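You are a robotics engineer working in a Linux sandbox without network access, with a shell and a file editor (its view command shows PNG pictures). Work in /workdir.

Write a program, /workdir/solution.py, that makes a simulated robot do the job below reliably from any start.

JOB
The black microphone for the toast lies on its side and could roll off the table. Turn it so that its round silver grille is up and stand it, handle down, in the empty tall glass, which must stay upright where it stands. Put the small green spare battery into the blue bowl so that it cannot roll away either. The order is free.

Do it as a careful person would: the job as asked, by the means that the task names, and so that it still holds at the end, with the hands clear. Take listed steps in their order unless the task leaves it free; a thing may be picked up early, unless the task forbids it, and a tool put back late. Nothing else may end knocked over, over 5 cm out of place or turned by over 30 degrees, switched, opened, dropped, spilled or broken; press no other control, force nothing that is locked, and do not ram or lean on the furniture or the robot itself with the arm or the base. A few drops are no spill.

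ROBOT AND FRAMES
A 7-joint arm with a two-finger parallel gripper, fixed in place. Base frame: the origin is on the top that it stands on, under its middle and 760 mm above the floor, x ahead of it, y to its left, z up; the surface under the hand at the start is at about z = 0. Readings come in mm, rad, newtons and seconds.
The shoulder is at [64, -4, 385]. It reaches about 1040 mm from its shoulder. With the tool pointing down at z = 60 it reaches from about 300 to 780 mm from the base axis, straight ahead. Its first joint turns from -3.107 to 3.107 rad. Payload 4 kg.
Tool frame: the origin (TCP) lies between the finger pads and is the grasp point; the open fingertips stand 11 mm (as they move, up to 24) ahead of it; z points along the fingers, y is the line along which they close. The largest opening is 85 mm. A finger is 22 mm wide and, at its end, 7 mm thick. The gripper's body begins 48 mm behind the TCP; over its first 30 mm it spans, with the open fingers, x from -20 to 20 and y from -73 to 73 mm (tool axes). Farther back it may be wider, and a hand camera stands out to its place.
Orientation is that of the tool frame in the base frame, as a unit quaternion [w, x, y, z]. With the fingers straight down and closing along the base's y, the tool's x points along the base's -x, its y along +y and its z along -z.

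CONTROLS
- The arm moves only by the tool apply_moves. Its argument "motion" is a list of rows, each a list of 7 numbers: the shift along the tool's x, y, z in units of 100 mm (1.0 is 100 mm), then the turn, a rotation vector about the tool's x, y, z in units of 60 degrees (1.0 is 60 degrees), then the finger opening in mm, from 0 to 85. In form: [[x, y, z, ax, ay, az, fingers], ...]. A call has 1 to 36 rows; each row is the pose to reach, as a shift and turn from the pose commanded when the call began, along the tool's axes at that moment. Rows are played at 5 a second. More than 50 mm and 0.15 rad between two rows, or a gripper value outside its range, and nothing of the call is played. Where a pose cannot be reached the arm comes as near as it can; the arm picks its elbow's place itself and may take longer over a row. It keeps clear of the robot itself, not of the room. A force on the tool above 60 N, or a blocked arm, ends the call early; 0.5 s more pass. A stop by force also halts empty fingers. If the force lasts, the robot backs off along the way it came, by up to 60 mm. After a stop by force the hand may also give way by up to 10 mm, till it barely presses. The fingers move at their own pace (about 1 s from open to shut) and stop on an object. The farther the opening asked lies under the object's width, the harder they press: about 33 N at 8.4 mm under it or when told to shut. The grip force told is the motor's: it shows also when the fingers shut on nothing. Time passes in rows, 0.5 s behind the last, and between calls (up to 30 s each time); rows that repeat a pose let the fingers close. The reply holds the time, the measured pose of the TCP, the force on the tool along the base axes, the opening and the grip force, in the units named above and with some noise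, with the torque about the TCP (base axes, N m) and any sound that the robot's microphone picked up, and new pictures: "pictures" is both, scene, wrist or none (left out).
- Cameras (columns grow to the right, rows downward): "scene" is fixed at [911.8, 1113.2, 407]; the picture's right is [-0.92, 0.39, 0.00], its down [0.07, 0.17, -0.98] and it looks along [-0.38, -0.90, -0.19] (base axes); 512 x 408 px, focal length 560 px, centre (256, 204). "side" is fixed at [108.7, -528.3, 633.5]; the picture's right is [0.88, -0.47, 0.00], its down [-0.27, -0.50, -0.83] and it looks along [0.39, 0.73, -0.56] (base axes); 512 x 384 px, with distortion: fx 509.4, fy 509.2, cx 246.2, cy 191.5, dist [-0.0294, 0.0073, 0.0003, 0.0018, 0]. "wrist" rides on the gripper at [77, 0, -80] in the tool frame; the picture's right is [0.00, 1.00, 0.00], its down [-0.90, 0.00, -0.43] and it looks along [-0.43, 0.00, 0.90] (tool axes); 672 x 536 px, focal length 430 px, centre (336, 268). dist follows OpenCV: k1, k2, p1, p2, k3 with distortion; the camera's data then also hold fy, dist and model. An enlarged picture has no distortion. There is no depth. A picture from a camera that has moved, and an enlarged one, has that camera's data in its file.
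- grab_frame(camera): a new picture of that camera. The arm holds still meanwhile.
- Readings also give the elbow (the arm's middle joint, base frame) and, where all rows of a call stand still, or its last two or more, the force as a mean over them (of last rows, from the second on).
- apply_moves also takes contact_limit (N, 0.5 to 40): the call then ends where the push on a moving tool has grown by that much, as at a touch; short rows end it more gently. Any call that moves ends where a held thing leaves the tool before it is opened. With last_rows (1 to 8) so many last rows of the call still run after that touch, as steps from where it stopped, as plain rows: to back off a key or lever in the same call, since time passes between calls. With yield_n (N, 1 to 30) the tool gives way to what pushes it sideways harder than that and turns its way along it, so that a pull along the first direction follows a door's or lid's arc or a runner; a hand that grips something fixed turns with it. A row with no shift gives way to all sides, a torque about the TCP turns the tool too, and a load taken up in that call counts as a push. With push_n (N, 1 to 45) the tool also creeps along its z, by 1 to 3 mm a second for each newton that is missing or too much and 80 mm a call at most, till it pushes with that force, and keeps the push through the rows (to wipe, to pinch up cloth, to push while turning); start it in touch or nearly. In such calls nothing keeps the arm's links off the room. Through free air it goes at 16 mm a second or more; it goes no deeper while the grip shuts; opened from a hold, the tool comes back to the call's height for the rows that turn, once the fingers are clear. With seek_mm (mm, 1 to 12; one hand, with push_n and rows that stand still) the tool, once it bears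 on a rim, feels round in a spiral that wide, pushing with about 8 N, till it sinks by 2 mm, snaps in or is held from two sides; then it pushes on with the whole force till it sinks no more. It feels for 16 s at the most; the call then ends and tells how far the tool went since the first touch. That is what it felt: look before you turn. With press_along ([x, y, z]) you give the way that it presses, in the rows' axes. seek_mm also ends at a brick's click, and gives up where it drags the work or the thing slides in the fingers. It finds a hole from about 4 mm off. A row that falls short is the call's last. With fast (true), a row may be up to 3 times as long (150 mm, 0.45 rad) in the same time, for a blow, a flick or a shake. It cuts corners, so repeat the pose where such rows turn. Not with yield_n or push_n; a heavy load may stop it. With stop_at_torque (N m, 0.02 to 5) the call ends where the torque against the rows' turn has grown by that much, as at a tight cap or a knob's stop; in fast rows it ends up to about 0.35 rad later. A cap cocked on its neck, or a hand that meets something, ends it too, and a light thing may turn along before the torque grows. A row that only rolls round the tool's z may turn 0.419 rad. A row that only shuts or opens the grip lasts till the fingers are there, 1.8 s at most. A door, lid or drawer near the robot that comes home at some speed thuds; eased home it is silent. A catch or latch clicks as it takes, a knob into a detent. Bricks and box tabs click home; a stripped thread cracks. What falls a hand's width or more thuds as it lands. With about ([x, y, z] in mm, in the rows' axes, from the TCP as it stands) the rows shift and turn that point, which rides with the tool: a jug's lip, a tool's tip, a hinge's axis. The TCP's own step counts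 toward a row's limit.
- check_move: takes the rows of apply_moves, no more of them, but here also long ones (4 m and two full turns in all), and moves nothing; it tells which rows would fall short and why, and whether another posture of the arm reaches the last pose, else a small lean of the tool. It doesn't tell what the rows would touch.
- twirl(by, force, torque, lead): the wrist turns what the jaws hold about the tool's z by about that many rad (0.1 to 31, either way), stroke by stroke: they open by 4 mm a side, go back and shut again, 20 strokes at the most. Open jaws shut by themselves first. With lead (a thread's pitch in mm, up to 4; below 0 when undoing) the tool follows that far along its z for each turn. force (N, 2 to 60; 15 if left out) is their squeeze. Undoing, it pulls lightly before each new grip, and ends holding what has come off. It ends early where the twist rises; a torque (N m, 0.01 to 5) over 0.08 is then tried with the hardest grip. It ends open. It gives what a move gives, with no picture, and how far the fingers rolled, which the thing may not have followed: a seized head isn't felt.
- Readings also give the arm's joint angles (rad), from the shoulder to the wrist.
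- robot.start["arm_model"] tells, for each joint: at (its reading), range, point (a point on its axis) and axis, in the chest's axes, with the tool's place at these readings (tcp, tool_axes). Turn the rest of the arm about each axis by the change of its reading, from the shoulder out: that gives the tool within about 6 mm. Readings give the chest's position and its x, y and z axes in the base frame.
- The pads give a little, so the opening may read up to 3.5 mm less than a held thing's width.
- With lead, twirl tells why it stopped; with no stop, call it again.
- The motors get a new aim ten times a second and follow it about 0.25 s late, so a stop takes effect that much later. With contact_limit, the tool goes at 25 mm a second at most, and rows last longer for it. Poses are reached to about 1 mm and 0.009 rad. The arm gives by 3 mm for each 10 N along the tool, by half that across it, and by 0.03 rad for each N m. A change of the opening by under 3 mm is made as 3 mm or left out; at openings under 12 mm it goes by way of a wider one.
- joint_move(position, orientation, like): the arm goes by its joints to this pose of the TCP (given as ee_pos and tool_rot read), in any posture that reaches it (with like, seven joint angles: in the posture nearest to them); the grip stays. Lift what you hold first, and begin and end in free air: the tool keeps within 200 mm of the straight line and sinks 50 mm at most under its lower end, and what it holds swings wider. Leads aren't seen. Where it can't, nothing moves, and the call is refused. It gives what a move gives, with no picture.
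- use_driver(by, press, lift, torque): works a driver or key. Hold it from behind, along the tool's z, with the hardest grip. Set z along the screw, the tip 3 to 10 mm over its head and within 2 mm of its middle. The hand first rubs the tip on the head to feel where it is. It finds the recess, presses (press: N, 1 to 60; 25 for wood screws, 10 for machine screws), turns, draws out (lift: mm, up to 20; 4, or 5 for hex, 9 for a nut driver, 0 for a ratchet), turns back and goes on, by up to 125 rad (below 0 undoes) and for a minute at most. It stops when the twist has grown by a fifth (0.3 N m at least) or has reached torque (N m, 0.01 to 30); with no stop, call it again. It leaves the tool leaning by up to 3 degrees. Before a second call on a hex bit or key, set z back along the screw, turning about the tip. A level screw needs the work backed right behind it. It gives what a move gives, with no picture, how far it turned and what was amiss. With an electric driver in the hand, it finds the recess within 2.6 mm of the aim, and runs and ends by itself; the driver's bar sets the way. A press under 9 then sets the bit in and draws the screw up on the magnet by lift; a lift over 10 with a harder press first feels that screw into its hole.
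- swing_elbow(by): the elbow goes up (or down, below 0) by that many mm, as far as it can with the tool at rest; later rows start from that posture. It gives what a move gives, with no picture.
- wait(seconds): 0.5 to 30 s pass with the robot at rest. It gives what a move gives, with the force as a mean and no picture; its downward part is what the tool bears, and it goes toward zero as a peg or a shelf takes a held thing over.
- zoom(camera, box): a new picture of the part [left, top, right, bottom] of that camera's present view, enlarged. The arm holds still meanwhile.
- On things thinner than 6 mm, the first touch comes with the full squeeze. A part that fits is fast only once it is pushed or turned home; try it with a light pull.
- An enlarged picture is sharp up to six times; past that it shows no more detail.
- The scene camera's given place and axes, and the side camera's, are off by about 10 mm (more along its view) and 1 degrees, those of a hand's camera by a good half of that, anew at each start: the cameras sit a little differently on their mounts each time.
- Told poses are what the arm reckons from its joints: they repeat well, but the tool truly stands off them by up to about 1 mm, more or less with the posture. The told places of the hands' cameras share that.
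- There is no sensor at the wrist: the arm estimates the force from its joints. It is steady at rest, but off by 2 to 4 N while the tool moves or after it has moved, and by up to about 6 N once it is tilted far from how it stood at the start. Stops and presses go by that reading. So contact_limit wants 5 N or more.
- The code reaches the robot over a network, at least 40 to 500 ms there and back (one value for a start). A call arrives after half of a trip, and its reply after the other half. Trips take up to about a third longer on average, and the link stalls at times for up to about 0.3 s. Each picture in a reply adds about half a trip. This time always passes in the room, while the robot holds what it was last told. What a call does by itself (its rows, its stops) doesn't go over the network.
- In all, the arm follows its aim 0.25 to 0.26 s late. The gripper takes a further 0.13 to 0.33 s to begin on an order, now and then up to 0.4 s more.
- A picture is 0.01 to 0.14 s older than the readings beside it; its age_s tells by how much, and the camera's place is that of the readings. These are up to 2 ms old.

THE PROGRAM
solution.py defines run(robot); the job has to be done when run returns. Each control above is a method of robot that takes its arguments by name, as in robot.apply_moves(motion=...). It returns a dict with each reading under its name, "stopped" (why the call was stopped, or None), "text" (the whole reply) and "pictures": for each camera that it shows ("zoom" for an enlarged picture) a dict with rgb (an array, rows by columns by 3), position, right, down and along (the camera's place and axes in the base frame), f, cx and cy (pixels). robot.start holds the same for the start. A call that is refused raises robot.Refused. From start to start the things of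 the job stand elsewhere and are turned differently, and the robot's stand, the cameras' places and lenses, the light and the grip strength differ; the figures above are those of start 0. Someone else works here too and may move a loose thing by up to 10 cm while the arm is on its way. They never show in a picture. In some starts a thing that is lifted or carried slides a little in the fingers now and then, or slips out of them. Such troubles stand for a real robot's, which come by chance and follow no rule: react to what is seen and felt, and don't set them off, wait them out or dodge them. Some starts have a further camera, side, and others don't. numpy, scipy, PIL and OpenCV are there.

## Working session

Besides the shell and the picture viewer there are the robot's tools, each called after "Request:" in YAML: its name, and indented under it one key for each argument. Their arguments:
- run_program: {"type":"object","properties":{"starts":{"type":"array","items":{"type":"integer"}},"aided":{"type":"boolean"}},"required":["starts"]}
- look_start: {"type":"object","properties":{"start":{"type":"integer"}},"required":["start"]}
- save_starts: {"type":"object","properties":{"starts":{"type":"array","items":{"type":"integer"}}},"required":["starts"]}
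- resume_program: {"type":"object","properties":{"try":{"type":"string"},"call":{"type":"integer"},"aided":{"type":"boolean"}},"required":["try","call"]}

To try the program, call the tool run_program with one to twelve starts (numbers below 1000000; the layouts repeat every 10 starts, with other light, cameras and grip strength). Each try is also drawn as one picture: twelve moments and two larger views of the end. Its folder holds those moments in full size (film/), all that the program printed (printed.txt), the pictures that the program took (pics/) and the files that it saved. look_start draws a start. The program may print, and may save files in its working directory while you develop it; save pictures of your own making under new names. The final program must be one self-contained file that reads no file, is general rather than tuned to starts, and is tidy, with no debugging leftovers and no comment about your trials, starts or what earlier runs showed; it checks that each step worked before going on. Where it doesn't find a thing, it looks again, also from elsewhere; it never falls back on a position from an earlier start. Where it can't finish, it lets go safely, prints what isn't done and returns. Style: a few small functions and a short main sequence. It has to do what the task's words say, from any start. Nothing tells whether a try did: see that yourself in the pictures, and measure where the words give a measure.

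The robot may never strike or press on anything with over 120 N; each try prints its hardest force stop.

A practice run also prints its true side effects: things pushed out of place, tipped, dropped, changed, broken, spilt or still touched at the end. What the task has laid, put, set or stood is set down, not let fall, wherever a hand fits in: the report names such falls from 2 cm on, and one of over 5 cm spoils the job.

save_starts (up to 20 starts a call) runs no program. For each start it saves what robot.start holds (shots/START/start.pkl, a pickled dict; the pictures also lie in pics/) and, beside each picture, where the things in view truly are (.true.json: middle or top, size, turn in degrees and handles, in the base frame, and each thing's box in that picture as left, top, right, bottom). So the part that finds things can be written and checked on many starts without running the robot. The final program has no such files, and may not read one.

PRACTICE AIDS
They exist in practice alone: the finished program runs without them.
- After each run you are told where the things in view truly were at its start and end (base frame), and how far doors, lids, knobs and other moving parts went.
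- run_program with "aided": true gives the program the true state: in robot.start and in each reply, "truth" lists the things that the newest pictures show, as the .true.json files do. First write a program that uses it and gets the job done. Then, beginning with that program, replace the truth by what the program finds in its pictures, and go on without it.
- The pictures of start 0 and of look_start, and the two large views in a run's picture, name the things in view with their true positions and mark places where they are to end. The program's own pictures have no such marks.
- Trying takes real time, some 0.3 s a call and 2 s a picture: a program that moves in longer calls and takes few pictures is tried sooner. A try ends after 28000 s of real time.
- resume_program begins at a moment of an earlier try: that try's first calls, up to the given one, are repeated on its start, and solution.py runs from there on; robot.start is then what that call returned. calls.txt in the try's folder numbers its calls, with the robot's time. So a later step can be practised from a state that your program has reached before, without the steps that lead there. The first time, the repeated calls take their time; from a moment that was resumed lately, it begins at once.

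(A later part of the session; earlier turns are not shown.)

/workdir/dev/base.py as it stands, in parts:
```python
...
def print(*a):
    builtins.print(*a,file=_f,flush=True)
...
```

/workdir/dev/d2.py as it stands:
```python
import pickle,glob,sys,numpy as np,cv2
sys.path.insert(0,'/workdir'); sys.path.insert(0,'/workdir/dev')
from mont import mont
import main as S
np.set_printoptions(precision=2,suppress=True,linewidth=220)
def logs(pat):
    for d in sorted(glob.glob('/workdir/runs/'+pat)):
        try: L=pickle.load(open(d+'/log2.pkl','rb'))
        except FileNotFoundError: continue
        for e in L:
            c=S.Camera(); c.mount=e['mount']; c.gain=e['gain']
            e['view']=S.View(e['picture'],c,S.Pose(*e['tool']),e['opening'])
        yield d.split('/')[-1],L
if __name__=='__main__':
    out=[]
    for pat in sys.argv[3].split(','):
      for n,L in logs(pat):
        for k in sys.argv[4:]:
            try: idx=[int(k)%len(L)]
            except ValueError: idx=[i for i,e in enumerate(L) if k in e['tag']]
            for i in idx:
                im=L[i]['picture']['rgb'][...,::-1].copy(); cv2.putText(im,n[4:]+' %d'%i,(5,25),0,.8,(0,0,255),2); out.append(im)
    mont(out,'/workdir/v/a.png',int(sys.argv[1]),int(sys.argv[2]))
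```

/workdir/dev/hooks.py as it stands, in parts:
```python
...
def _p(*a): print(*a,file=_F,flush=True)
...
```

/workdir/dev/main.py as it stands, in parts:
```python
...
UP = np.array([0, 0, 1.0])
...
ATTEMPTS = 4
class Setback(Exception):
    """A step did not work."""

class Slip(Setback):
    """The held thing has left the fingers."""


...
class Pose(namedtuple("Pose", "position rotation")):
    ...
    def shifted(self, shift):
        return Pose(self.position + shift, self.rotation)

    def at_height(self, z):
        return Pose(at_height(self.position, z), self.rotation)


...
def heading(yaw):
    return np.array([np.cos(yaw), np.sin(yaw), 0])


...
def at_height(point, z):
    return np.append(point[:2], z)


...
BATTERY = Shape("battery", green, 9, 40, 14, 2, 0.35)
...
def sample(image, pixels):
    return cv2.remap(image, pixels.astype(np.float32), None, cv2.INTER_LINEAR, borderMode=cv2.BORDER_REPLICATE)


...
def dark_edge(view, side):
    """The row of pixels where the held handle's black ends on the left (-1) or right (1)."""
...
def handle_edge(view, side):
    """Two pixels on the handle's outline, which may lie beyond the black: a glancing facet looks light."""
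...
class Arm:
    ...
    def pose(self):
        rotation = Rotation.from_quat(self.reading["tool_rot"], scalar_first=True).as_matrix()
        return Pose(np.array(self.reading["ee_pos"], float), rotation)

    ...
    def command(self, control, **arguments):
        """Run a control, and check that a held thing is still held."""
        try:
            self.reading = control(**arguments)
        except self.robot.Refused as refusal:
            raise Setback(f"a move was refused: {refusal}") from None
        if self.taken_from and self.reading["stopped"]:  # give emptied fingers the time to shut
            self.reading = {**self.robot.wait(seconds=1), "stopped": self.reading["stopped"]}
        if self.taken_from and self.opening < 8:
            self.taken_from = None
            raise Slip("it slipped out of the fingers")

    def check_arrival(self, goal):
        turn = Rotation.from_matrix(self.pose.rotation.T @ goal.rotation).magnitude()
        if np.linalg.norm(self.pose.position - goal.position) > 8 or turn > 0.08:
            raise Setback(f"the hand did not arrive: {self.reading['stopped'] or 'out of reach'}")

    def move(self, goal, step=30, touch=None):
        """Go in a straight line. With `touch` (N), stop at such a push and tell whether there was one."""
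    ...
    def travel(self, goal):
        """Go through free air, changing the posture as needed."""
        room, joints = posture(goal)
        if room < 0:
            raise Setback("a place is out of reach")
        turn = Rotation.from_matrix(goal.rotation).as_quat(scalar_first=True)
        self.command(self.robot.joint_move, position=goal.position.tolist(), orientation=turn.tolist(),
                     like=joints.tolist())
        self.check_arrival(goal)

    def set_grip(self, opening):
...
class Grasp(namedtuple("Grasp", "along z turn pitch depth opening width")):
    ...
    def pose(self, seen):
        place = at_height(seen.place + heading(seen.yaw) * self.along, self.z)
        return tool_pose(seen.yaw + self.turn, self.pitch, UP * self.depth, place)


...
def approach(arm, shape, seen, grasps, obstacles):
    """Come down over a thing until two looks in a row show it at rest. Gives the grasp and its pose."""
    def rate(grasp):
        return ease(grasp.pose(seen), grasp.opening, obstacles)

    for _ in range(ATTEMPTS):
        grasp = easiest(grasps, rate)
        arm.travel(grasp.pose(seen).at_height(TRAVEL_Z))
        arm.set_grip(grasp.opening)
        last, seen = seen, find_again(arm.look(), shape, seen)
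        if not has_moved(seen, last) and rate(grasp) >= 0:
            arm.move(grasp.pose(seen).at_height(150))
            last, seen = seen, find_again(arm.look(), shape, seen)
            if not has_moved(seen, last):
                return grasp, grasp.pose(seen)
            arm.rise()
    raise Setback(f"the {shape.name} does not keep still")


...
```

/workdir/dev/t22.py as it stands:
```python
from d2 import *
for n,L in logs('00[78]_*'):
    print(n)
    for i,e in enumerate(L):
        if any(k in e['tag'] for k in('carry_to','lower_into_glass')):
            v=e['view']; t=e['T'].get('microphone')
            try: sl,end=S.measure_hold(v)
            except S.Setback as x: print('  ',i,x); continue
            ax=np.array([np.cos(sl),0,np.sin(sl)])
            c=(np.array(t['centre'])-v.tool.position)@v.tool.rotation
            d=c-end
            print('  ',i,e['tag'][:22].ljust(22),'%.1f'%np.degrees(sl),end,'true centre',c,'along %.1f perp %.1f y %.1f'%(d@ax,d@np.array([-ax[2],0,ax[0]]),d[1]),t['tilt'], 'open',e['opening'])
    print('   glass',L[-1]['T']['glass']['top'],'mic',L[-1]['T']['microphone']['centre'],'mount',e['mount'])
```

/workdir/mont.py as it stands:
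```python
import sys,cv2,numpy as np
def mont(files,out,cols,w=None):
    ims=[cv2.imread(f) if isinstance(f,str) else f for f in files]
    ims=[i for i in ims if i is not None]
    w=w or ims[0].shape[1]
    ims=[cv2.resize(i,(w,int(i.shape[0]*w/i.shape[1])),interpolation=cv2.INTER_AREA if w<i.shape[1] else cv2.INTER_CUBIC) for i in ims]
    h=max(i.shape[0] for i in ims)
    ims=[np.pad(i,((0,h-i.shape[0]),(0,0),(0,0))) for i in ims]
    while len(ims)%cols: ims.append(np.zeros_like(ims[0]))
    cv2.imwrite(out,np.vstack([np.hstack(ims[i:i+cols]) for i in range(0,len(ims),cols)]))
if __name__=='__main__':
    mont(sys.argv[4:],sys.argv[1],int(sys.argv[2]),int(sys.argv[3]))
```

View /workdir/runs/009_start32/film.png

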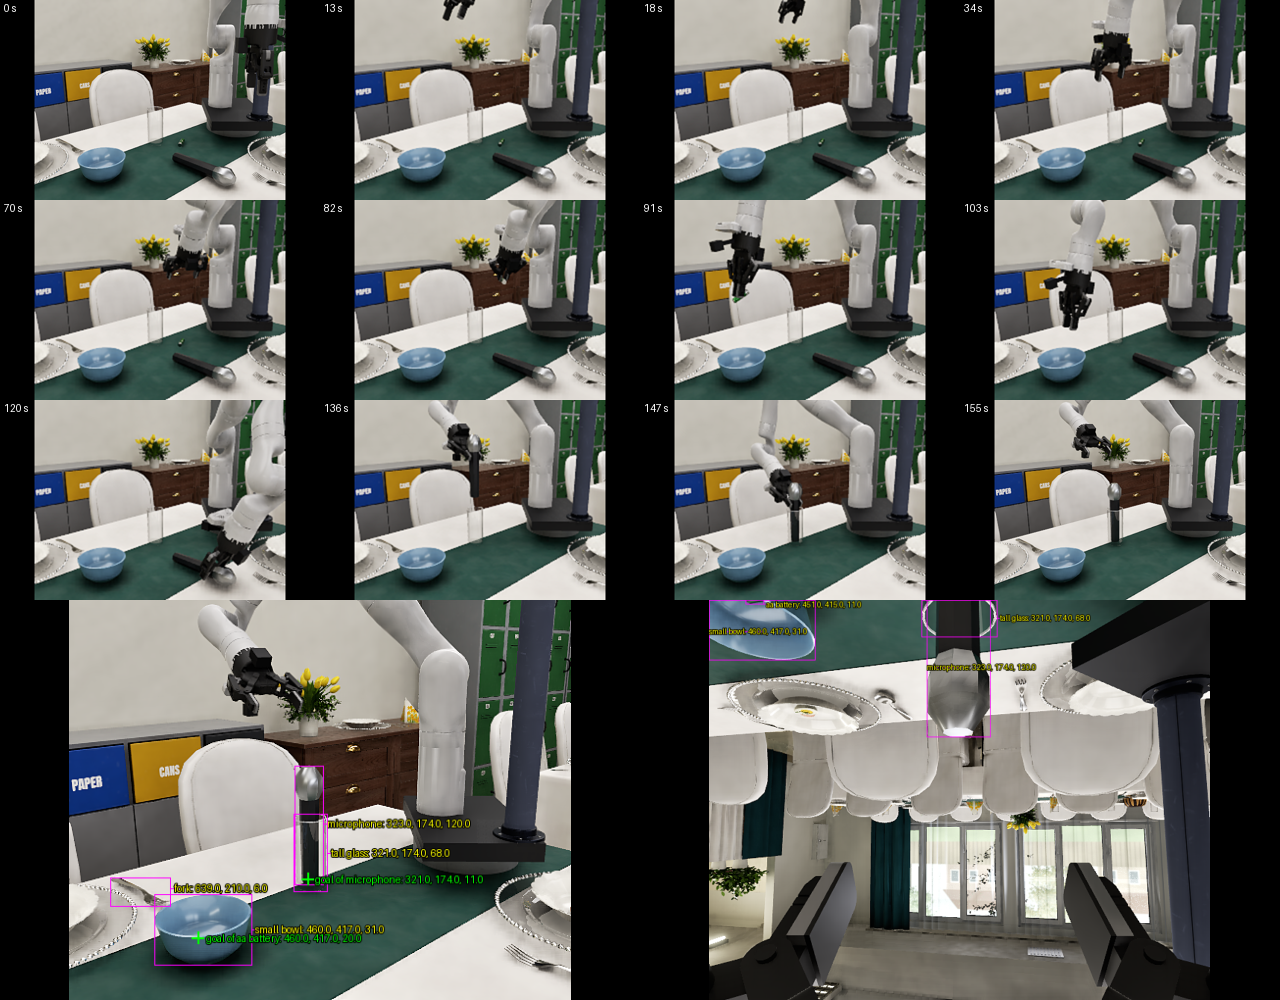

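```bash
cd /workdir && python3 - <<'E'
s=open('dev/main.py').read()
def rep(a,b):
    global s
    assert s.count(a)==1,(s.count(a),a)
    s=s.replace(a,b)
rep('''class Slip(Setback):''','''class Refusal(Setback):
    """The robot would not make a move."""


class Slip(Setback):''')
rep('raise Setback(f"a move was refused: {refusal}") from None','raise Refusal(f"a move was refused: {refusal}") from None')
rep('''        """Go through free air, changing the posture as needed."""
''','''        """Go through free air, changing the posture as needed. If no way is found, start off straight."""
''')
rep('''        self.command(self.robot.joint_move, position=goal.position.tolist(), orientation=turn.tolist(),
                     like=joints.tolist())
        self.check_arrival(goal)
''','''        for _ in range(ATTEMPTS):
            try:
                self.command(self.robot.joint_move, position=goal.position.tolist(), orientation=turn.tolist(),
                             like=joints.tolist())
                break
            except Refusal:
                self.move(self.pose.shifted((goal.position - self.pose.position) / 3 + UP * 50))
        self.check_arrival(goal)
''')
open('dev/main.py','w').write(s)
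E
cat > dev/faults.py <<'E'

# ---- fault injection (development only) ----
_LAY={(341,37):0,(515,-263):1,(321,174):2,(398,-287):3,(567,-352):4,(480,-303):5,(131,-209):6,(65,-255):7,(274,-146):8,(471,-136):9}
def _layout():
    g=_T.get('glass')
    return min(_LAY.items(),key=lambda kv:np.hypot(kv[0][0]-g['top'][0],kv[0][1]-g['top'][1]))[1] if g else -1
_done=set()
def _once(k,*lay):
    if _layout() in lay and k not in _done:
        _done.add(k); _p('!!! FAULT',k); return True
def _drop(arm):
    w=float(arm.opening+14)
    arm.robot.apply_moves(motion=[[0,0,0,0,0,0,w]]*4)
_pick=pick_up
def pick_up(arm,shape,seen,grasps,obstacles):
    if shape is BATTERY and _once('end grasp',9,3): grasps=grasps[50:]
    if _once('moved '+shape.name,8,6): seen=seen._replace(place=seen.place+(np.array([-70,65,0]) if _layout()==8 else np.array([60,-75,0])),yaw=seen.yaw+.5)
    g=_pick(arm,shape,seen,grasps,obstacles)
    if _once('drop '+shape.name,0,5):
        if _layout()==5: arm.move(arm.pose.at_height(80))
        _drop(arm)
    return g
_ctb=carry_to_bowl
def carry_to_bowl(arm,bowl,*a):
    if _once('moved bowl',8,6): bowl=bowl._replace(place=bowl.place+np.array([-70,65,0]))
    return _ctb(arm,bowl,*a)
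_ctg=carry_to_glass
def carry_to_glass(arm,table):
    if _once('moved glass',8,6): table.rim=table.rim+(np.array([70,-65,0]) if _layout()==8 else np.array([10,-30,0]))
    return _ctg(arm,table)
_ing=in_glass
def in_glass(*a):
    return False if _once('not in glass',9) else _ing(*a)
_lig=lower_into_glass
def lower_into_glass(arm,rim,hold,yaw):
    if _once('rim catch',3): rim=rim+heading(yaw+np.pi/2)*22
    return _lig(arm,rim,hold,yaw)
E
cat dev/main.py dev/hooks.py dev/faults.py > solution.py
```

```text
(no output)
```

Request:
run_program:
  starts: [40,55,48,46,49,43]
  aided: true

```text
start 40: the program ran to its end; ended at 335 s after 130 calls; force stops 0; side effects: battery was dropped, not set down; microphone was dropped, not set down; picture: runs/010_start40/film.png
truly, at the start (base frame, mm): microphone middle [451.0, 209.0, 21.0], turned 180.0 degrees; glass top [341.0, 37.0, 11.0], turned -157.0 degrees; aa battery middle [547.0, -169.0, 7.0], turned 82.0 degrees; small bowl middle [670.0, 20.0, 31.0], turned -90.0 degrees; fork middle [650.0, -253.0, 6.0], turned 93.0 degrees; tall glass middle [341.0, 37.0, 68.0], turned -157.0 degrees
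truly, at the end (base frame, mm): microphone middle [342.0, 30.0, 120.0], turned -170.0 degrees; glass top [341.0, 37.0, 11.0], turned -157.0 degrees; aa battery middle [665.0, 20.0, 11.0], turned 2.0 degrees; small bowl middle [670.0, 20.0, 31.0], turned -90.0 degrees; tall glass middle [341.0, 37.0, 68.0], turned -157.0 degrees
Setback: it slipped out of the fingers.
Done: battery into the bowl.
Setback: the handle is not seen in the fingers.
Done: microphone into the glass.

start 55: the program ran to its end; ended at 423 s after 178 calls; force stops 0; side effects: none; picture: runs/010_start55/film.png
truly, at the start (base frame, mm): microphone middle [451.0, 159.0, 21.0], turned 180.0 degrees; glass top [480.0, -303.0, 11.0], turned -105.0 degrees; aa battery middle [449.0, -99.0, 7.0], turned -97.0 degrees; small bowl middle [670.0, -30.0, 31.0], turned -90.0 degrees
truly, at the end (base frame, mm): microphone middle [482.0, -301.0, 120.0], turned 153.0 degrees; glass top [480.0, -303.0, 11.0], turned -105.0 degrees; aa battery middle [677.0, -38.0, 11.0], turned 177.0 degrees; small bowl middle [670.0, -30.0, 31.0], turned -90.0 degrees; tall glass middle [480.0, -303.0, 68.0], turned -105.0 degrees; fork middle [650.0, -303.0, 6.0], turned 93.0 degrees
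Setback: it slipped out of the fingers.
Done: battery into the bowl.
Setback: the microphone sits badly in the fingers.
Setback: the handle did not meet the glass's floor.
Done: microphone into the glass.

start 48: the program ran to its end; ended at 152 s after 74 calls; force stops 0; side effects: none; picture: runs/010_start48/film.png
truly, at the start (base frame, mm): microphone middle [401.0, 159.0, 21.0], turned 180.0 degrees; glass top [274.0, -146.0, 11.0], turned 45.0 degrees; aa battery middle [466.0, -268.0, 7.0], turned 25.0 degrees; small bowl middle [620.0, -30.0, 31.0], turned -90.0 degrees; tall glass middle [274.0, -146.0, 68.0], turned 45.0 degrees
truly, at the end (base frame, mm): microphone middle [275.0, -144.0, 120.0], turned 155.0 degrees; glass top [274.0, -146.0, 11.0], turned 45.0 degrees; aa battery middle [617.0, -23.0, 11.0], turned -3.0 degrees; small bowl middle [620.0, -30.0, 31.0], turned -90.0 degrees; tall glass middle [274.0, -146.0, 68.0], turned 45.0 degrees
Done: battery into the bowl.
Done: microphone into the glass.

start 46: the program ran to its end; ended at 162 s after 74 calls; force stops 0; side effects: none; picture: runs/010_start46/film.png
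truly, at the start (base frame, mm): microphone middle [431.0, -206.0, 21.0], turned 135.0 degrees; glass top [131.0, -209.0, 11.0], turned -16.0 degrees; aa battery middle [159.0, -543.0, 7.0], turned 102.0 degrees; small bowl middle [453.0, -495.0, 31.0], turned -135.0 degrees; soup spoon middle [723.0, -199.0, 7.0], turned -135.0 degrees; fork middle [509.0, 13.0, 6.0], turned -133.0 degrees; boiled egg half middle [812.0, -388.0, 17.0], turned -49.0 degrees; soup plate middle [826.0, -373.0, 24.0], turned -134.0 degrees; tall glass middle [131.0, -209.0, 68.0], turned -16.0 degrees; glass charger plate middle [827.0, -375.0, 10.0], turned -3.0 degrees
truly, at the end (base frame, mm): microphone middle [128.0, -210.0, 120.0], turned 118.0 degrees; glass top [131.0, -209.0, 11.0], turned -16.0 degrees; aa battery middle [458.0, -502.0, 11.0], turned 128.0 degrees; small bowl middle [453.0, -495.0, 31.0], turned -135.0 degrees; tall glass middle [131.0, -209.0, 68.0], turned -16.0 degrees
Done: battery into the bowl.
Done: microphone into the glass.

start 49: the program ran to its end; ended at 255 s after 108 calls; force stops 0; side effects: none; picture: runs/010_start49/film.png
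truly, at the start (base frame, mm): microphone middle [401.0, 209.0, 21.0], turned 180.0 degrees; glass top [471.0, -136.0, 11.0], turned 145.0 degrees; aa battery middle [461.0, 153.0, 7.0], turned -99.0 degrees; small bowl middle [620.0, 20.0, 31.0], turned -90.0 degrees; fork middle [301.0, 419.0, 6.0], turned -88.0 degrees; soup spoon middle [603.0, 420.0, 7.0], turned -90.0 degrees; sausage slice middle [115.0, 347.0, 13.0], turned -90.0 degrees
truly, at the end (base frame, mm): microphone middle [472.0, -134.0, 120.0], turned 170.0 degrees; glass top [471.0, -136.0, 11.0], turned 146.0 degrees; aa battery middle [620.0, 20.0, 11.0], turned 92.0 degrees; small bowl middle [619.0, 19.0, 31.0], turned -90.0 degrees; tall glass middle [471.0, -136.0, 68.0], turned 146.0 degrees; fork middle [600.0, -253.0, 6.0], turned 93.0 degrees
Done: battery into the bowl.
Setback: the handle is not seen in the glass.
Done: microphone into the glass.

start 43: the program ran to its end; ended at 698 s after 368 calls; force stops 0; side effects: bowl blue was pushed out of place; bowl blue is still touched; picture: runs/010_start43/film.png
truly, at the start (base frame, mm): microphone middle [401.0, 159.0, 21.0], turned 180.0 degrees; glass top [398.0, -287.0, 11.0], turned 105.0 degrees; aa battery middle [513.0, 195.0, 7.0], turned 35.0 degrees; small bowl middle [620.0, -30.0, 31.0], turned -90.0 degrees; tall glass middle [398.0, -287.0, 68.0], turned 105.0 degrees; fork middle [600.0, -303.0, 6.0], turned 93.0 degrees
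truly, at the end (base frame, mm): microphone middle [401.0, 159.0, 21.0], turned 180.0 degrees; glass top [398.0, -287.0, 11.0], turned 105.0 degrees; aa battery middle [169.0, -183.0, 625.0], turned -109.0 degrees; small bowl middle [183.0, -191.0, 653.0], turned -106.0 degrees
Setback: the battery is no longer where it was.
Setback: the hand did not arrive: out of reach.
Setback: the hand did not arrive: out of reach.
Setback: the hand did not arrive: out of reach.
NOT DONE: battery into the bowl.
Setback: the hand did not arrive: out of reach.
Setback: the hand did not arrive: out of reach.
Setback: the hand did not arrive: out of reach.
Setback: the hand did not arrive: out of reach.
NOT DONE: microphone into the glass.
```

```bash
cd /workdir && grep -v "= locate \|locate_rim [25]\|survey\|easiest" runs/010_start43/dbg.txt | cut -c1-165 | sed -n 8,60p; echo; grep -A30 "FAULT end" runs/010_start49/dbg.txt | grep -v "= locate \|easiest" | cut -c1-165
```

```text
   look 7 look_from<look_at_rim<find_glass
   = calibrate [ 398.3 -287.5  134.5] [-4.1  2.1  3.9 -0.5  0.  -0. ] true [398.0, -287.0, 11.0]
!!! FAULT end grasp
54.8 travel<approach<pick_up<pick_up [516.6, 199.6, 260.3] open 85.2 F [0.3, -0.8, -1.0] q [ 0.4  0.6  0.   1.5 -0.   1.   1.8] 
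56.4 set_grip<approach<pick_up<pick_up [516.7, 199.7, 260.4] open 74.4 F [0.3, -0.8, -1.0] q [ 0.4  0.6  0.   1.5 -0.   1.   1.8] 
   look 8 approach<pick_up<pick_up<stow_battery
58.3 move<approach<pick_up<pick_up [516.2, 198.8, 149.4] open 74.4 F [-0.4, -0.2, -0.6] q [ 0.4  0.8  0.   1.7 -0.   0.7  1.8] 
   look 9 approach<pick_up<pick_up<stow_battery
59.9 move<pick_up<pick_up<stow_battery [517.3, 197.5, 75.1] open 74.4 F [0.4, -0.6, -0.7] q [ 0.4  0.9  0.   1.7 -0.   0.6  1.8] 
62.6 move<pick_up<pick_up<stow_battery [517.9, 198.4, 24.9] open 74.4 F [0.8, -0.3, 0.2] q [0.4 1.  0.  1.7 0.  0.5 1.8] 
   TRUE aa battery [513. 195.   7.] -> [518. 198.   7.] 35.0 3
64.4 set_grip<pick_up<pick_up<stow_battery [517.8, 198.4, 25.2] open 50.1 F [1.4, 0.0, 0.1] q [0.4 1.  0.  1.7 0.  0.5 1.8] 
   TRUE aa battery [518. 198.   7.] -> [518. 198.  28.] 35.0 3
66.1 move<pick_up<pick_up<stow_battery [518.2, 198.7, 45.5] open 50.1 F [0.0, -0.7, -0.9] q [ 0.4  1.  -0.   1.7  0.   0.5  1.8] 
   TRUE aa battery [518. 198.  28.] -> [517. 198. 243.] 35.0 3
68.3 move<rise<pick_up<pick_up [517.3, 199.0, 260.4] open 50.1 F [-0.4, 0.0, -2.0] q [ 0.4  0.6  0.   1.5 -0.   1.   1.8] 
   TRUE aa battery [517. 198. 243.] -> [619. -29. 242.] -93.0 3
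74.5 travel<carry_to_bowl<carry_to_bowl<stow_battery [619.6, -29.4, 260.3] open 50.1 F [0.1, 1.5, -0.6] q [-0.1  0.7 -0.   1.3 -0.   1.1  0. ] 
   look 10 carry_to_bowl<carry_to_bowl<stow_battery
   TRUE aa battery [619. -29. 242.] -> [619. -31.  85.] -93.0 3
76.7 move<lower_into_bowl<stow_battery [619.9, -31.1, 102.6] open 50.1 F [-0.2, -0.2, 0.7] q [-0.   0.9  0.   1.4  0.   0.8  0. ] 
   TRUE aa battery [619. -31.  85.] -> [619. -29.  35.] -93.0 3
79.3 move<lower_into_bowl<stow_battery [619.8, -29.0, 53.0] open 50.1 F [0.0, -0.7, 0.0] q [-0.1  1.   0.   1.4 -0.   0.7  0. ] 
   TRUE aa battery [619. -29.  35.] -> [620. -29.  11.] -93.0 3
83.7 move<lower_into_bowl<stow_battery [620.4, -29.4, 29.2] open 50.1 F [0.3, -0.1, 0.1] q [-0.1  1.1  0.   1.4 -0.   0.7  0. ] stopped in row 10: the force on the t
89.5 set_grip<let_go<stow_battery [620.6, -29.4, 29.5] open 51.6 F [1.2, 0.2, 1.0] q [-0.1  1.1  0.   1.4 -0.   0.7  0. ] 
   TRUE aa battery [619. -29.  11.] -> [618. -29. 141.] -93.0 13
   TRUE small bowl [620. -30.  31.] -> [619. -30. 160.] -90.0 0
92.0 move<let_go<stow_battery [619.3, -29.8, 158.7] open 51.6 F [-0.1, 0.8, -3.9] q [-0.1  0.8  0.   1.4 -0.   0.9  0. ] 
   TRUE aa battery [618. -29. 141.] -> [619. -29. 241.] -93.0 13
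   TRUE small bowl [619. -30. 160.] -> [620. -30. 261.] -90.0 0
93.5 move<stow_battery [620.5, -29.8, 259.7] open 51.6 F [0.4, -0.7, -3.2] q [-0.1  0.7  0.   1.3 -0.   1.1  0. ] 
   look 11 stow_battery<<module>
99.7 set_grip<let_go<back_off [620.8, -29.8, 259.8] open 51.6 F [0.3, -0.7, -3.0] q [-0.1  0.7  0.   1.3 -0.   1.1  0. ] 
   TRUE aa battery [619. -29. 242.] -> [618. -29. 371.] -93.0 13
   TRUE small bowl [620. -30. 261.] -> [620. -30. 391.] -90.0 0
102.2 move<let_go<back_off [620.2, -29.4, 389.5] open 51.6 F [-0.3, 0.3, -3.0] q [-0.1  0.6  0.   1.  -0.   1.5  0. ] 
108.0 set_grip [620.3, -29.4, 389.7] open 51.6 F [-0.4, 0.3, -3.1] q [-0.1  0.6  0.   1.  -0.   1.5  0. ] 
   TRUE aa battery [619. -29. 371.] -> [152. 377. 427.] -14.0 82
   TRUE small bowl [620. -30. 391.] -> [158. 392. 456.] -11.0 26
   TRUE aa battery [152. 377. 427.] -> [365. 241. 427.] -53.0 82
   TRUE small bowl [157. 392. 456.] -> [378. 248. 456.] -49.0 26
   TRUE aa battery [365. 241. 427.] -> [448.   1. 427.] -90.0 82
   TRUE small bowl [378. 249. 456.] -> [464.  -1. 456.] -87.0 25
   TRUE aa battery [448.   1. 427.] -> [ 367. -238.  427.] -129.0 82
   TRUE small bowl [464.  -1. 456.] -> [ 377. -250.  456.] -125.0 25
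   TRUE aa battery [ 367. -238.  427.] -> [ 155. -377.  427.] -167.0 82
   TRUE small bowl [ 378. -249.  456.] -> [ 157. -392.  456.] -163.0 25
   TRUE aa battery [ 155. -377.  427.] -> [ 635. -231.  333.] -113.0 93
   TRUE small bowl [ 157. -392.  456.] -> [ 653. -241.  358.] -109.0 15
128.8 travel<look_from<look_at_rim<find_glass [654.0, -241.1, 357.0] open 51.6 F [0.9, -1.8, -2.1] q [-0.4  0.6  0.   1.1 -0.   1.1  0. ] 
   look 17 look_from<look_at_rim<find_glass
   = locate_rim 130 0.22 [ 792.1 -276.8  134.5] 0.0

!!! FAULT end grasp
53.6 travel<approach<pick_up<pick_up [465.4, 147.5, 259.7] open 85.2 F [-2.2, -0.8, 0.5] q [ 0.   0.6 -0.4  1.5  0.1  1.2  2.5] 
55.0 set_grip<approach<pick_up<pick_up [465.5, 147.3, 259.8] open 74.4 F [-2.0, -0.8, 0.5] q [ 0.   0.6 -0.4  1.5  0.1  1.2  2.5] 
   look 8 approach<pick_up<pick_up<stow_battery
56.8 move<approach<pick_up<pick_up [464.8, 145.4, 149.9] open 74.4 F [-0.5, -1.2, 0.9] q [ 0.   0.8 -0.4  1.6  0.2  1.   2.5] 
   look 9 approach<pick_up<pick_up<stow_battery
58.3 move<pick_up<pick_up<stow_battery [465.1, 146.7, 76.6] open 74.4 F [-0.4, -0.2, 1.2] q [ 0.1  0.9 -0.3  1.7  0.2  0.8  2.5] 
60.9 move<pick_up<pick_up<stow_battery [465.0, 145.3, 26.3] open 74.4 F [-1.2, -0.2, 1.8] q [ 0.1  1.  -0.3  1.6  0.2  0.7  2.5] 
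   TRUE aa battery [461. 153.   7.] -> [460. 147.   7.] -99.0 5
62.7 set_grip<pick_up<pick_up<stow_battery [465.1, 145.5, 26.5] open 50.1 F [-1.3, 0.0, 2.0] q [ 0.1  1.  -0.3  1.6  0.2  0.7  2.5] 
   TRUE aa battery [460. 147.   7.] -> [460. 146.  28.] -99.0 4
64.1 move<pick_up<pick_up<stow_battery [465.3, 145.3, 46.9] open 50.1 F [-0.3, -1.7, -1.8] q [ 0.1  1.  -0.3  1.7  0.2  0.8  2.5] 
   TRUE aa battery [460. 146.  28.] -> [459. 146. 241.] -99.0 4
66.5 move<rise<pick_up<pick_up [464.4, 145.2, 260.4] open 50.1 F [-1.8, -0.2, 1.0] q [ 0.   0.6 -0.4  1.5  0.1  1.2  2.5] 
   TRUE aa battery [459. 146. 241.] -> [620.  20. 240.] 92.0 4
74.7 travel<carry_to_bowl<carry_to_bowl<stow_battery [614.7, 19.3, 259.5] open 50.1 F [1.0, 0.1, 0.0] q [ 0.   0.6  0.   1.6 -0.   0.7  0. ] 
   look 10 carry_to_bowl<carry_to_bowl<stow_battery
   TRUE aa battery [620.  20. 240.] -> [622.  19.  83.] 92.0 4
76.7 move<lower_into_bowl<stow_battery [616.4, 18.5, 102.4] open 50.1 F [1.3, -0.7, 0.0] q [ 0.   0.8  0.   1.7 -0.   0.3  0. ] 
   TRUE aa battery [622.  19.  83.] -> [621.  20.  33.] 92.0 5
79.3 move<lower_into_bowl<stow_battery [615.4, 19.2, 52.7] open 50.1 F [0.4, 0.3, -0.1] q [ 0.   0.9  0.   1.7 -0.   0.2  0. ] 
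   TRUE aa battery [621.  20.  33.] -> [621.  20.  20.] 92.0 5
83.0 move<lower_into_bowl<stow_battery [615.9, 18.9, 39.3] open 50.1 F [0.8, -0.3, -0.4] q [ 0.   1.   0.   1.7 -0.   0.2  0. ] stopped in row 7: the force on the to
   TRUE aa battery [621.  20.  20.] -> [620.  20.  11.] 92.0 15
84.4 set_grip<let_go<stow_battery [615.9, 18.8, 39.2] open 66.0 F [1.0, 0.1, -1.4] q [ 0.   1.  -0.   1.7 -0.   0.2  0. ] 
86.8 move<let_go<stow_battery [583.0, 17.9, 164.3] open 66.0 F [0.7, 0.3, -0.8] q [ 0.   0.7  0.   1.8 -0.   0.4  0. ] 
```

```bash
cd /workdir && grep -A400 "FAULT drop mic" runs/010_start55/dbg.txt | grep -v "locate_rim [25]\|survey\|easiest\|look_at_rim\|locate b" | cut -c1-155 | head -110
```

```text
!!! FAULT drop microphone
   TRUE microphone [451. 162. 248.] -> [452. 162.  66.] -179.0 83
189.9 move<pick_up<stand_microphone [451.7, 199.4, 78.8] open 34.8 F [-1.0, -0.1, -0.5] q [ 0.8  1.   0.1  1.6  0.4  0.9 -2.6] 
   TRUE microphone [452. 162.  66.] -> [451. 163.  21.] -179.0 87
   look 25 carry_to_glass<carry_to_glass<stand_microphone
194.5 move<rise<back_off [450.8, 199.5, 340.8] open 0.0 F [0.1, -0.6, 1.3] q [ 0.7  0.6  0.   1.4  0.3  1.5 -2.4] 
196.3 set_grip<let_go<back_off [450.9, 199.3, 340.9] open 30.0 F [-0.5, -0.7, 1.3] q [ 0.7  0.6  0.   1.4  0.3  1.5 -2.4] 
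198.7 move<let_go<back_off [450.8, 260.4, 455.2] open 30.0 F [0.0, -1.3, 1.1] q [ 0.8  0.6  0.1  0.9  0.3  1.9 -2.3] 
200.6 set_grip [450.9, 260.2, 455.2] open 85.2 F [-0.1, -1.4, 1.2] q [ 0.8  0.6  0.1  0.9  0.3  1.9 -2.3] 
   = locate_rim 130 0.63 [ 480.3 -303.2  134.5] 0.0
   = calibrate [ 480.4 -303.4  134.5] [-2.2  1.  -3.7 -0.6  0.2  0.1] true [480.0, -303.0, 11.0]
   = locate microphone 0.46 [ 39.9 184.1  27. ] 180.0
   = locate microphone 0.83 [452.4 136.9  27. ] 271.2
   = locate microphone 0.88 [453.3 135.   27. ] 270.4
   = locate microphone 0.56 [ 469.9 -439.3   27. ] 180.0
   = locate microphone 0.55 [ 385.7 -452.2   27. ] 177.0
260.2 travel<approach<pick_up<pick_up [452.8, 204.6, 259.8] open 85.2 F [-0.2, 0.4, 1.1] q [ 0.8  0.7  0.   1.5  0.3  1.3 -2.4] 
261.7 set_grip<approach<pick_up<pick_up [452.8, 204.6, 259.7] open 70.3 F [-0.2, 0.4, 1.4] q [ 0.7  0.7  0.   1.5  0.3  1.3 -2.4] 
   look 34 approach<pick_up<pick_up<stand_microphone
   = locate microphone 0.85 [451.2 133.7  27. ] 270.4
263.6 move<approach<pick_up<pick_up [451.2, 202.4, 150.2] open 70.3 F [0.1, -0.3, 0.7] q [ 0.8  0.9  0.1  1.6  0.4  1.1 -2.5] 
   look 35 approach<pick_up<pick_up<stand_microphone
   = locate microphone 0.85 [451.8 134.4  27. ] 271.2
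265.4 move<pick_up<pick_up<stand_microphone [450.8, 203.3, 80.0] open 70.3 F [-0.8, 0.1, 1.4] q [ 0.8  1.   0.1  1.6  0.4  0.9 -2.6] 
268.0 move<pick_up<pick_up<stand_microphone [450.0, 203.5, 29.8] open 70.3 F [-0.4, -0.9, 1.1] q [ 0.8  1.1  0.1  1.6  0.4  0.9 -2.6] 
270.1 set_grip<pick_up<pick_up<stand_microphone [450.0, 203.7, 30.2] open 35.2 F [0.0, -1.3, 0.2] q [ 0.8  1.1  0.1  1.6  0.4  0.9 -2.6] 
   TRUE microphone [451. 163.  21.] -> [450. 163.  41.] -178.0 87
271.7 move<pick_up<pick_up<stand_microphone [449.7, 203.3, 50.1] open 35.2 F [-0.1, 1.5, -2.7] q [ 0.8  1.   0.1  1.6  0.4  0.9 -2.6] 
   TRUE microphone [450. 163.  41.] -> [451. 170. 249.] -177.0 82
273.7 move<rise<pick_up<pick_up [450.6, 204.1, 260.7] open 34.8 F [-0.8, -0.9, -0.2] q [ 0.7  0.7  0.   1.5  0.4  1.3 -2.4] 
   look 36 carry_to_glass<carry_to_glass<stand_microphone
   = measure_hold 35.8 [117.2  -0.   95.1]
   TRUE microphone [451. 170. 248.] -> [ 411. -196.  289.] 146.0 78
277.1 travel<look_from<relocate_rim<carry_to_glass [428.2, -171.4, 308.2] open 34.8 F [0.4, 0.2, -1.3] q [-0.1  0.5 -0.   1.7  0.5  1.3 -2.3] 
   look 37 look_from<relocate_rim<carry_to_glass<carry_to_glass
   = locate_rim 8 0.55 [ 479.2 -303.4  134.5] 0.0
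   = measure_hold 39.6 [107.2   0.  107.4]
   TRUE microphone [ 410. -196.  289.] -> [ 479. -305.  298.] 153.0 0
283.4 travel<lower_into_glass<lower_into_glass<stand_microphone [471.8, -315.5, 330.6] open 34.8 F [3.6, 0.4, -2.4] q [-1.1  0.8 -0.   1.3 -0.8  1.6 -0.9] 
   look 38 lower_into_glass<lower_into_glass<stand_microphone
   = measure_hold 38.7 [108.4  -0.  106.2]
   TRUE microphone [ 479. -305.  297.] -> [ 479. -304.  278.] 153.0 1
284.5 move<lower_into_glass<lower_into_glass<stand_microphone [471.2, -315.2, 310.8] open 34.8 F [4.4, 1.1, -2.4] q [-1.1  0.8 -0.   1.3 -0.8  1.5 -0.9] 
   look 39 lower_into_glass<lower_into_glass<stand_microphone
   = measure_hold 38.7 [108.6   0.  106. ]
   TRUE microphone [ 479. -304.  278.] -> [ 480. -305.  264.] 153.0 2
285.6 move<lower_into_glass<lower_into_glass<stand_microphone [471.9, -316.2, 296.5] open 34.8 F [5.0, -0.7, -2.9] q [-1.1  0.9 -0.   1.3 -0.8  1.5 -0.9] 
   TRUE microphone [ 480. -305.  264.] -> [ 479. -305.  164.] 153.0 1
290.2 move<lower_into_glass<lower_into_glass<stand_microphone [471.4, -316.2, 197.2] open 34.8 F [5.2, 1.1, -2.2] q [-1.1  1.  -0.   1.3 -0.8  1.4 -0.7] 
   look 40 lower_into_glass<lower_into_glass<stand_microphone
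   = locate_rim 8 0.42 [ 481.9 -300.6  134.5] 0.0
   = in_glass True
   TRUE microphone [ 479. -305.  164.] -> [ 479. -304.  120.] 153.0 1
295.5 move<lower_into_glass<lower_into_glass<stand_microphone [471.2, -314.8, 154.4] open 34.8 F [6.1, -0.8, -1.6] q [-1.1  1.1 -0.   1.4 -0.8  1.3 -0.7] 
   TRUE microphone [ 479. -304.  120.] -> [ 481. -303.  305.] 153.0 0
297.7 move<rise<back_off [472.4, -315.2, 340.2] open 34.8 F [6.8, -1.4, -2.9] q [-1.1  0.8  0.   1.3 -0.8  1.6 -0.9] 
   TRUE microphone [ 481. -303.  305.] -> [451. 171. 316.] -177.0 77
303.8 travel<back_off [449.9, 204.3, 340.3] open 34.8 F [0.0, -1.3, -1.2] q [ 0.7  0.6  0.   1.4  0.3  1.5 -2.4] 
   TRUE microphone [451. 171. 316.] -> [450. 169. 116.] -177.0 78
305.8 move<back_off [449.0, 202.1, 139.8] open 34.8 F [-1.4, -1.4, -2.4] q [ 0.8  0.9  0.   1.6  0.4  1.  -2.5] 
   TRUE microphone [450. 169. 116.] -> [450. 168.  22.] -178.0 87
312.5 move<back_off [449.2, 201.7, 40.4] open 34.8 F [-0.4, 0.8, -1.2] q [ 0.8  1.1  0.1  1.6  0.4  0.9 -2.6] stopped in row 11: the force on the tool chan
314.1 set_grip<let_go<back_off [449.2, 201.7, 40.4] open 65.5 F [0.2, 1.1, 1.3] q [ 0.8  1.1  0.1  1.6  0.4  0.9 -2.6] 
316.7 move<let_go<back_off [447.7, 263.3, 154.6] open 65.5 F [-0.6, -0.4, 0.9] q [ 0.8  0.9  0.   1.4  0.3  1.2 -2.5] 
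318.9 move<rise<back_off [448.1, 262.8, 340.2] open 65.5 F [-1.2, -0.2, 1.7] q [ 0.8  0.7  0.   1.2  0.3  1.6 -2.4] 
320.3 set_grip [448.2, 262.8, 340.1] open 85.2 F [-1.1, -0.1, 1.5] q [ 0.8  0.7  0.   1.2  0.3  1.6 -2.4] 
   = locate_rim 130 0.65 [ 480.4 -303.3  134.5] 0.0
   = calibrate [ 480.3 -303.2  134.5] [-2.3  1.7 -3.4 -0.5  0.2  0.1] true [480.0, -303.0, 11.0]
   = locate microphone 0.46 [ 59.3 183.5  27. ] -0.8
   = locate microphone 0.83 [452.  141.6  27. ] 272.0
   = locate microphone 0.88 [453.  139.7  27. ] 271.2
   = locate microphone 0.57 [ 466.6 -439.8   27. ] 0.0
   = locate microphone 0.55 [ 385.6 -452.5   27. ] 176.1
379.7 travel<approach<pick_up<pick_up [451.6, 209.3, 259.8] open 85.2 F [0.3, 0.6, 0.9] q [ 0.8  0.7  0.   1.5  0.3  1.3 -2.4] 
381.3 set_grip<approach<pick_up<pick_up [451.5, 209.2, 259.8] open 70.3 F [1.7, 0.4, 0.8] q [ 0.8  0.7  0.   1.5  0.3  1.3 -2.4] 
   look 49 approach<pick_up<pick_up<stand_microphone
   = locate microphone 0.85 [451. 139.  27.] 272.0
383.2 move<approach<pick_up<pick_up [448.0, 207.4, 150.1] open 70.3 F [-0.6, 1.8, -0.2] q [ 0.8  0.9  0.   1.6  0.4  1.1 -2.5] 
   look 50 approach<pick_up<pick_up<stand_microphone
   = locate microphone 0.84 [451.  139.7  27. ] 272.0
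385.2 move<pick_up<pick_up<stand_microphone [449.1, 208.4, 80.2] open 70.3 F [-0.3, -1.1, 1.0] q [ 0.8  1.   0.1  1.6  0.4  0.9 -2.6] 
387.8 move<pick_up<pick_up<stand_microphone [448.5, 209.1, 29.8] open 70.3 F [-0.5, 1.5, 0.7] q [ 0.8  1.1  0.1  1.6  0.4  0.9 -2.6] 
389.8 set_grip<pick_up<pick_up<stand_microphone [448.6, 209.3, 30.2] open 35.5 F [0.0, 2.5, 0.8] q [ 0.8  1.1  0.1  1.6  0.4  0.9 -2.6] 
   TRUE microphone [450. 168.  21.] -> [450. 168.  41.] -178.0 87
391.5 move<pick_up<pick_up<stand_microphone [449.0, 209.1, 50.0] open 35.5 F [-1.1, -0.7, -2.3] q [ 0.8  1.   0.1  1.6  0.4  0.9 -2.6] 
   TRUE microphone [450. 168.  41.] -> [450. 171. 246.] -177.0 82
393.6 move<rise<pick_up<pick_up [448.9, 210.2, 260.8] open 35.2 F [1.6, -0.7, -2.3] q [ 0.8  0.7  0.   1.5  0.4  1.3 -2.4] 
   look 51 carry_to_glass<carry_to_glass<stand_microphone
   = measure_hold 36.0 [116.   -0.   96.8]
   TRUE microphone [451. 171. 246.] -> [ 406. -202.  287.] 146.0 77
397.0 travel<look_from<relocate_rim<carry_to_glass [427.5, -171.5, 308.9] open 35.2 F [-0.1, 1.0, -1.8] q [-0.1  0.5  0.   1.7  0.4  1.3 -2.3] 
   look 52 look_from<relocate_rim<carry_to_glass<carry_to_glass
   = locate_rim 8 0.56 [ 479.2 -303.1  134.5] 0.0
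   = measure_hold 41.0 [105.2   0.  109.5]
   TRUE microphone [ 406. -202.  287.] -> [ 482. -301.  281.] 153.0 3
403.3 travel<lower_into_glass<lower_into_glass<stand_microphone [472.0, -314.3, 330.3] open 35.2 F [3.9, -0.1, -3.6] q [-1.1  0.8 -0.   1.3 -0.7  1.5 -0.9]
   look 53 lower_into_glass<lower_into_glass<stand_microphone
   = measure_hold 37.5 [107.8  -0.  107.3]
   TRUE microphone [ 482. -301.  281.] -> [ 481. -303.  263.] 153.0 1
404.4 move<lower_into_glass<lower_into_glass<stand_microphone [469.1, -319.2, 311.3] open 35.2 F [5.4, 0.0, -2.6] q [-1.1  0.8 -0.   1.3 -0.8  1.6 -0.9] 
   look 54 lower_into_glass<lower_into_glass<stand_microphone
   = measure_hold 37.2 [108.3   0.  106.9]
   TRUE microphone [ 481. -303.  263.] -> [ 480. -304.  249.] 153.0 1
405.5 move<lower_into_glass<lower_into_glass<stand_microphone [468.9, -319.8, 296.6] open 35.2 F [5.7, -1.4, -4.1] q [-1.1  0.9 -0.   1.3 -0.8  1.5 -0.8] 
   TRUE microphone [ 480. -304.  249.] -> [ 481. -302.  149.] 153.0 1
410.1 move<lower_into_glass<lower_into_glass<stand_microphone [469.2, -318.2, 196.8] open 35.2 F [3.6, -0.3, -2.9] q [-1.1  1.  -0.   1.3 -0.8  1.4 -0.7] 
   look 55 lower_into_glass<lower_into_glass<stand_microphone
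   = locate_rim 8 0.41 [ 482.7 -300.5  134.5] 0.0
   = in_glass True
   TRUE microphone [ 481. -302.  149.] -> [ 480. -303.  120.] 153.0 1
```

```bash
cd /workdir && grep -A400 "FAULT drop mic" runs/010_start40/dbg.txt | grep "TRUE mic\|measure_hold\|locate_rim 8\|calibrate\|lower_into_glass<lower\|FAULT" | grep -v "look " | cut -c1-150 | tail -32; cd dev; sed -i "s/logs('00\[78\]_\*')/logs(sys.argv[1])/" t22.py; python3 t22.py '010_start40' | cut -c1-150
```

```text
!!! FAULT drop microphone
   TRUE microphone [449. 210. 248.] -> [446. 214.  22.] 177.0 87
   = calibrate [340.7  37.4 134.5] [-2.5  8.9  1.7  0.3  0.7 -0.6] true [341.0, 37.0, 11.0]
   TRUE microphone [446. 214.  22.] -> [446. 214.  42.] 177.0 87
   TRUE microphone [446. 214.  42.] -> [446. 215. 251.] 177.0 87
   = measure_hold 30.9 [126.4  -0.   81.1]
   TRUE microphone [446. 215. 250.] -> [455.  88. 299.] -173.0 87
   = locate_rim 8 0.83 [339.7  37.4 134.5] 0.0
   = measure_hold 31.2 [126.2  -0.   81.5]
   TRUE microphone [455.  88. 299.] -> [341.  40. 289.] -170.0 0
312.4 travel<lower_into_glass<lower_into_glass<stand_microphone [342.1, 33.0, 330.0] open 35.6 F [0.9, -0.1, -4.1] q [-0.6  0.5 -0.   2.  -0.7  1.5 -0
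   = measure_hold 31.0 [121.    0.   90.2]
   TRUE microphone [340.  40. 289.] -> [341.  30. 268.] -170.0 0
313.8 move<lower_into_glass<lower_into_glass<stand_microphone [342.2, 22.6, 309.6] open 35.6 F [-0.1, 0.4, -3.1] q [-0.7  0.6 -0.   2.  -0.7  1.4 -0.4
   = measure_hold 30.6 [121.    0.   90.1]
   TRUE microphone [340.  30. 268.] -> [341.  29. 255.] -170.0 0
315.4 move<lower_into_glass<lower_into_glass<stand_microphone [342.5, 21.4, 296.3] open 35.6 F [-0.2, -1.3, -2.6] q [-0.7  0.6 -0.   2.  -0.7  1.4 -0.
   TRUE microphone [341.  29. 255.] -> [342.  29. 155.] -170.0 0
320.2 move<lower_into_glass<lower_into_glass<stand_microphone [343.3, 21.7, 195.7] open 35.6 F [0.5, -0.6, -3.0] q [-0.7  0.9 -0.   2.  -0.7  1.2 -0.2
   = locate_rim 8 0.44 [341.4  38.9 134.5] 0.0
   TRUE microphone [342.  29. 155.] -> [342.  29. 120.] -170.0 0
327.4 move<lower_into_glass<lower_into_glass<stand_microphone [343.0, 22.3, 161.3] open 35.6 F [0.1, -0.2, 0.4] q [-0.7  1.  -0.   2.  -0.7  1.2 -0.1]
   = locate_rim 8 0.42 [341.8  39.8 134.5] 0.0
010_start40
   10 the handle is not seen in the fingers
   21 the handle is not seen in the fingers
   25 the handle is not seen in the fingers
   36 carry_to_glass<carry_t 30.9 [126.4  -0.   81.1] true centre [31.58 -0.59 27.59] along -108.8 perp 2.8 y -0.6 87 open 35.6
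   37 look_from<relocate_rim 31.2 [126.17  -0.    81.5 ] true centre [31.78 -0.29 27.3 ] along -108.8 perp 2.5 y -0.3 87 open 35.6
   38 lower_into_glass<lower 31.0 [120.96   0.    90.16] true centre [31.29  1.16 27.45] along -109.2 perp -7.6 y 1.2 0 open 35.6
   39 lower_into_glass<lower 30.6 [121.03   0.    90.13] true centre [31.69  1.08 28.01] along -108.5 perp -7.9 y 1.1 0 open 35.6
   40 lower_into_glass<lower 30.8 [126.18   0.    81.47] true centre [31.32  0.45 27.03] along -109.4 perp 1.9 y 0.5 0 open 35.6
   glass [341.0, 37.0, 11.0] mic [342.0, 30.0, 120.0] mount [-2.53  8.92  1.68  0.29  0.74 -0.58]
```

```bash
cd /workdir/dev && cat > t30.py <<'E'
from d2 import *
from main import *
out=[]
for _,L in logs('010_start40'):
  for i in (37,38):
    v=L[i]['view']; im=np.clip(v.rgb,0,255)
    im=(255*(im/255)**0.6).astype(np.uint8)[...,::-1]
    k=3; im=cv2.resize(im,None,fx=k,fy=k,interpolation=cv2.INTER_CUBIC)
    for side in(-1,1):
        for f,col in((lambda:dark_edge(v,side)[[0,-1]],(0,0,255)),(lambda:handle_edge(v,side),(0,255,0))):
            a,b=f()
            for t in np.linspace(0,1,8):
                p=(a+(b-a)*t+.5)*k-.5; cv2.circle(im,tuple(np.round(p).astype(int).tolist()),1,col,-1)
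        shifts = np.arange(-2, 20, 0.5)
        lines = dark_edge(v, side) + shifts[:, None, None] * [side, 0]
        slopes = np.linalg.norm(cv2.Sobel(cv2.GaussianBlur(v.rgb, (0, 0), 0.6), -1, 1, 0), axis=2)
        print(i,side,np.round(np.median(sample(slopes, lines), 1)).astype(int))
    out.append(im[:1000,680:1300].copy())
cv2.imwrite('/workdir/v/a.png',np.hstack(out))
E
python3 t30.py
```

```text
37 -1 [ 23  50 115 200 249 218 138  56  17  16  12   8   5   6   6   5   5   6   6   6   5   5   5   6   5   6   6   6   5   5   5   5   5   5   5   5   5   5   5   6   6   6   6   6]
37 1 [ 19  53 125 221 257 233 176  87  28  18  15  10   7   6   6   6   5   5   5   5   6   6   6   6   6   6   6   6   6   5   5   5   6   6   5   5   6   5   6   5   5   5   5   6]
38 -1 [ 18  60 150 246 269 254 184  79  17  11  10   7   6   6   6   6   6   7   7   7   8  11  16  27  57 199 363 528 518 379 186  65  32  29  26  18  13  11  10  11  10  10   9   9]
38 1 [ 83 238 559 823 888 702 408 164  65  42  30  16   9   9  10   9   9   9   9   8   8   7   8  10  10  11   9   8   9  10  10  10   9   9   8   9  10   9   8   7   8   7   6   6]
```

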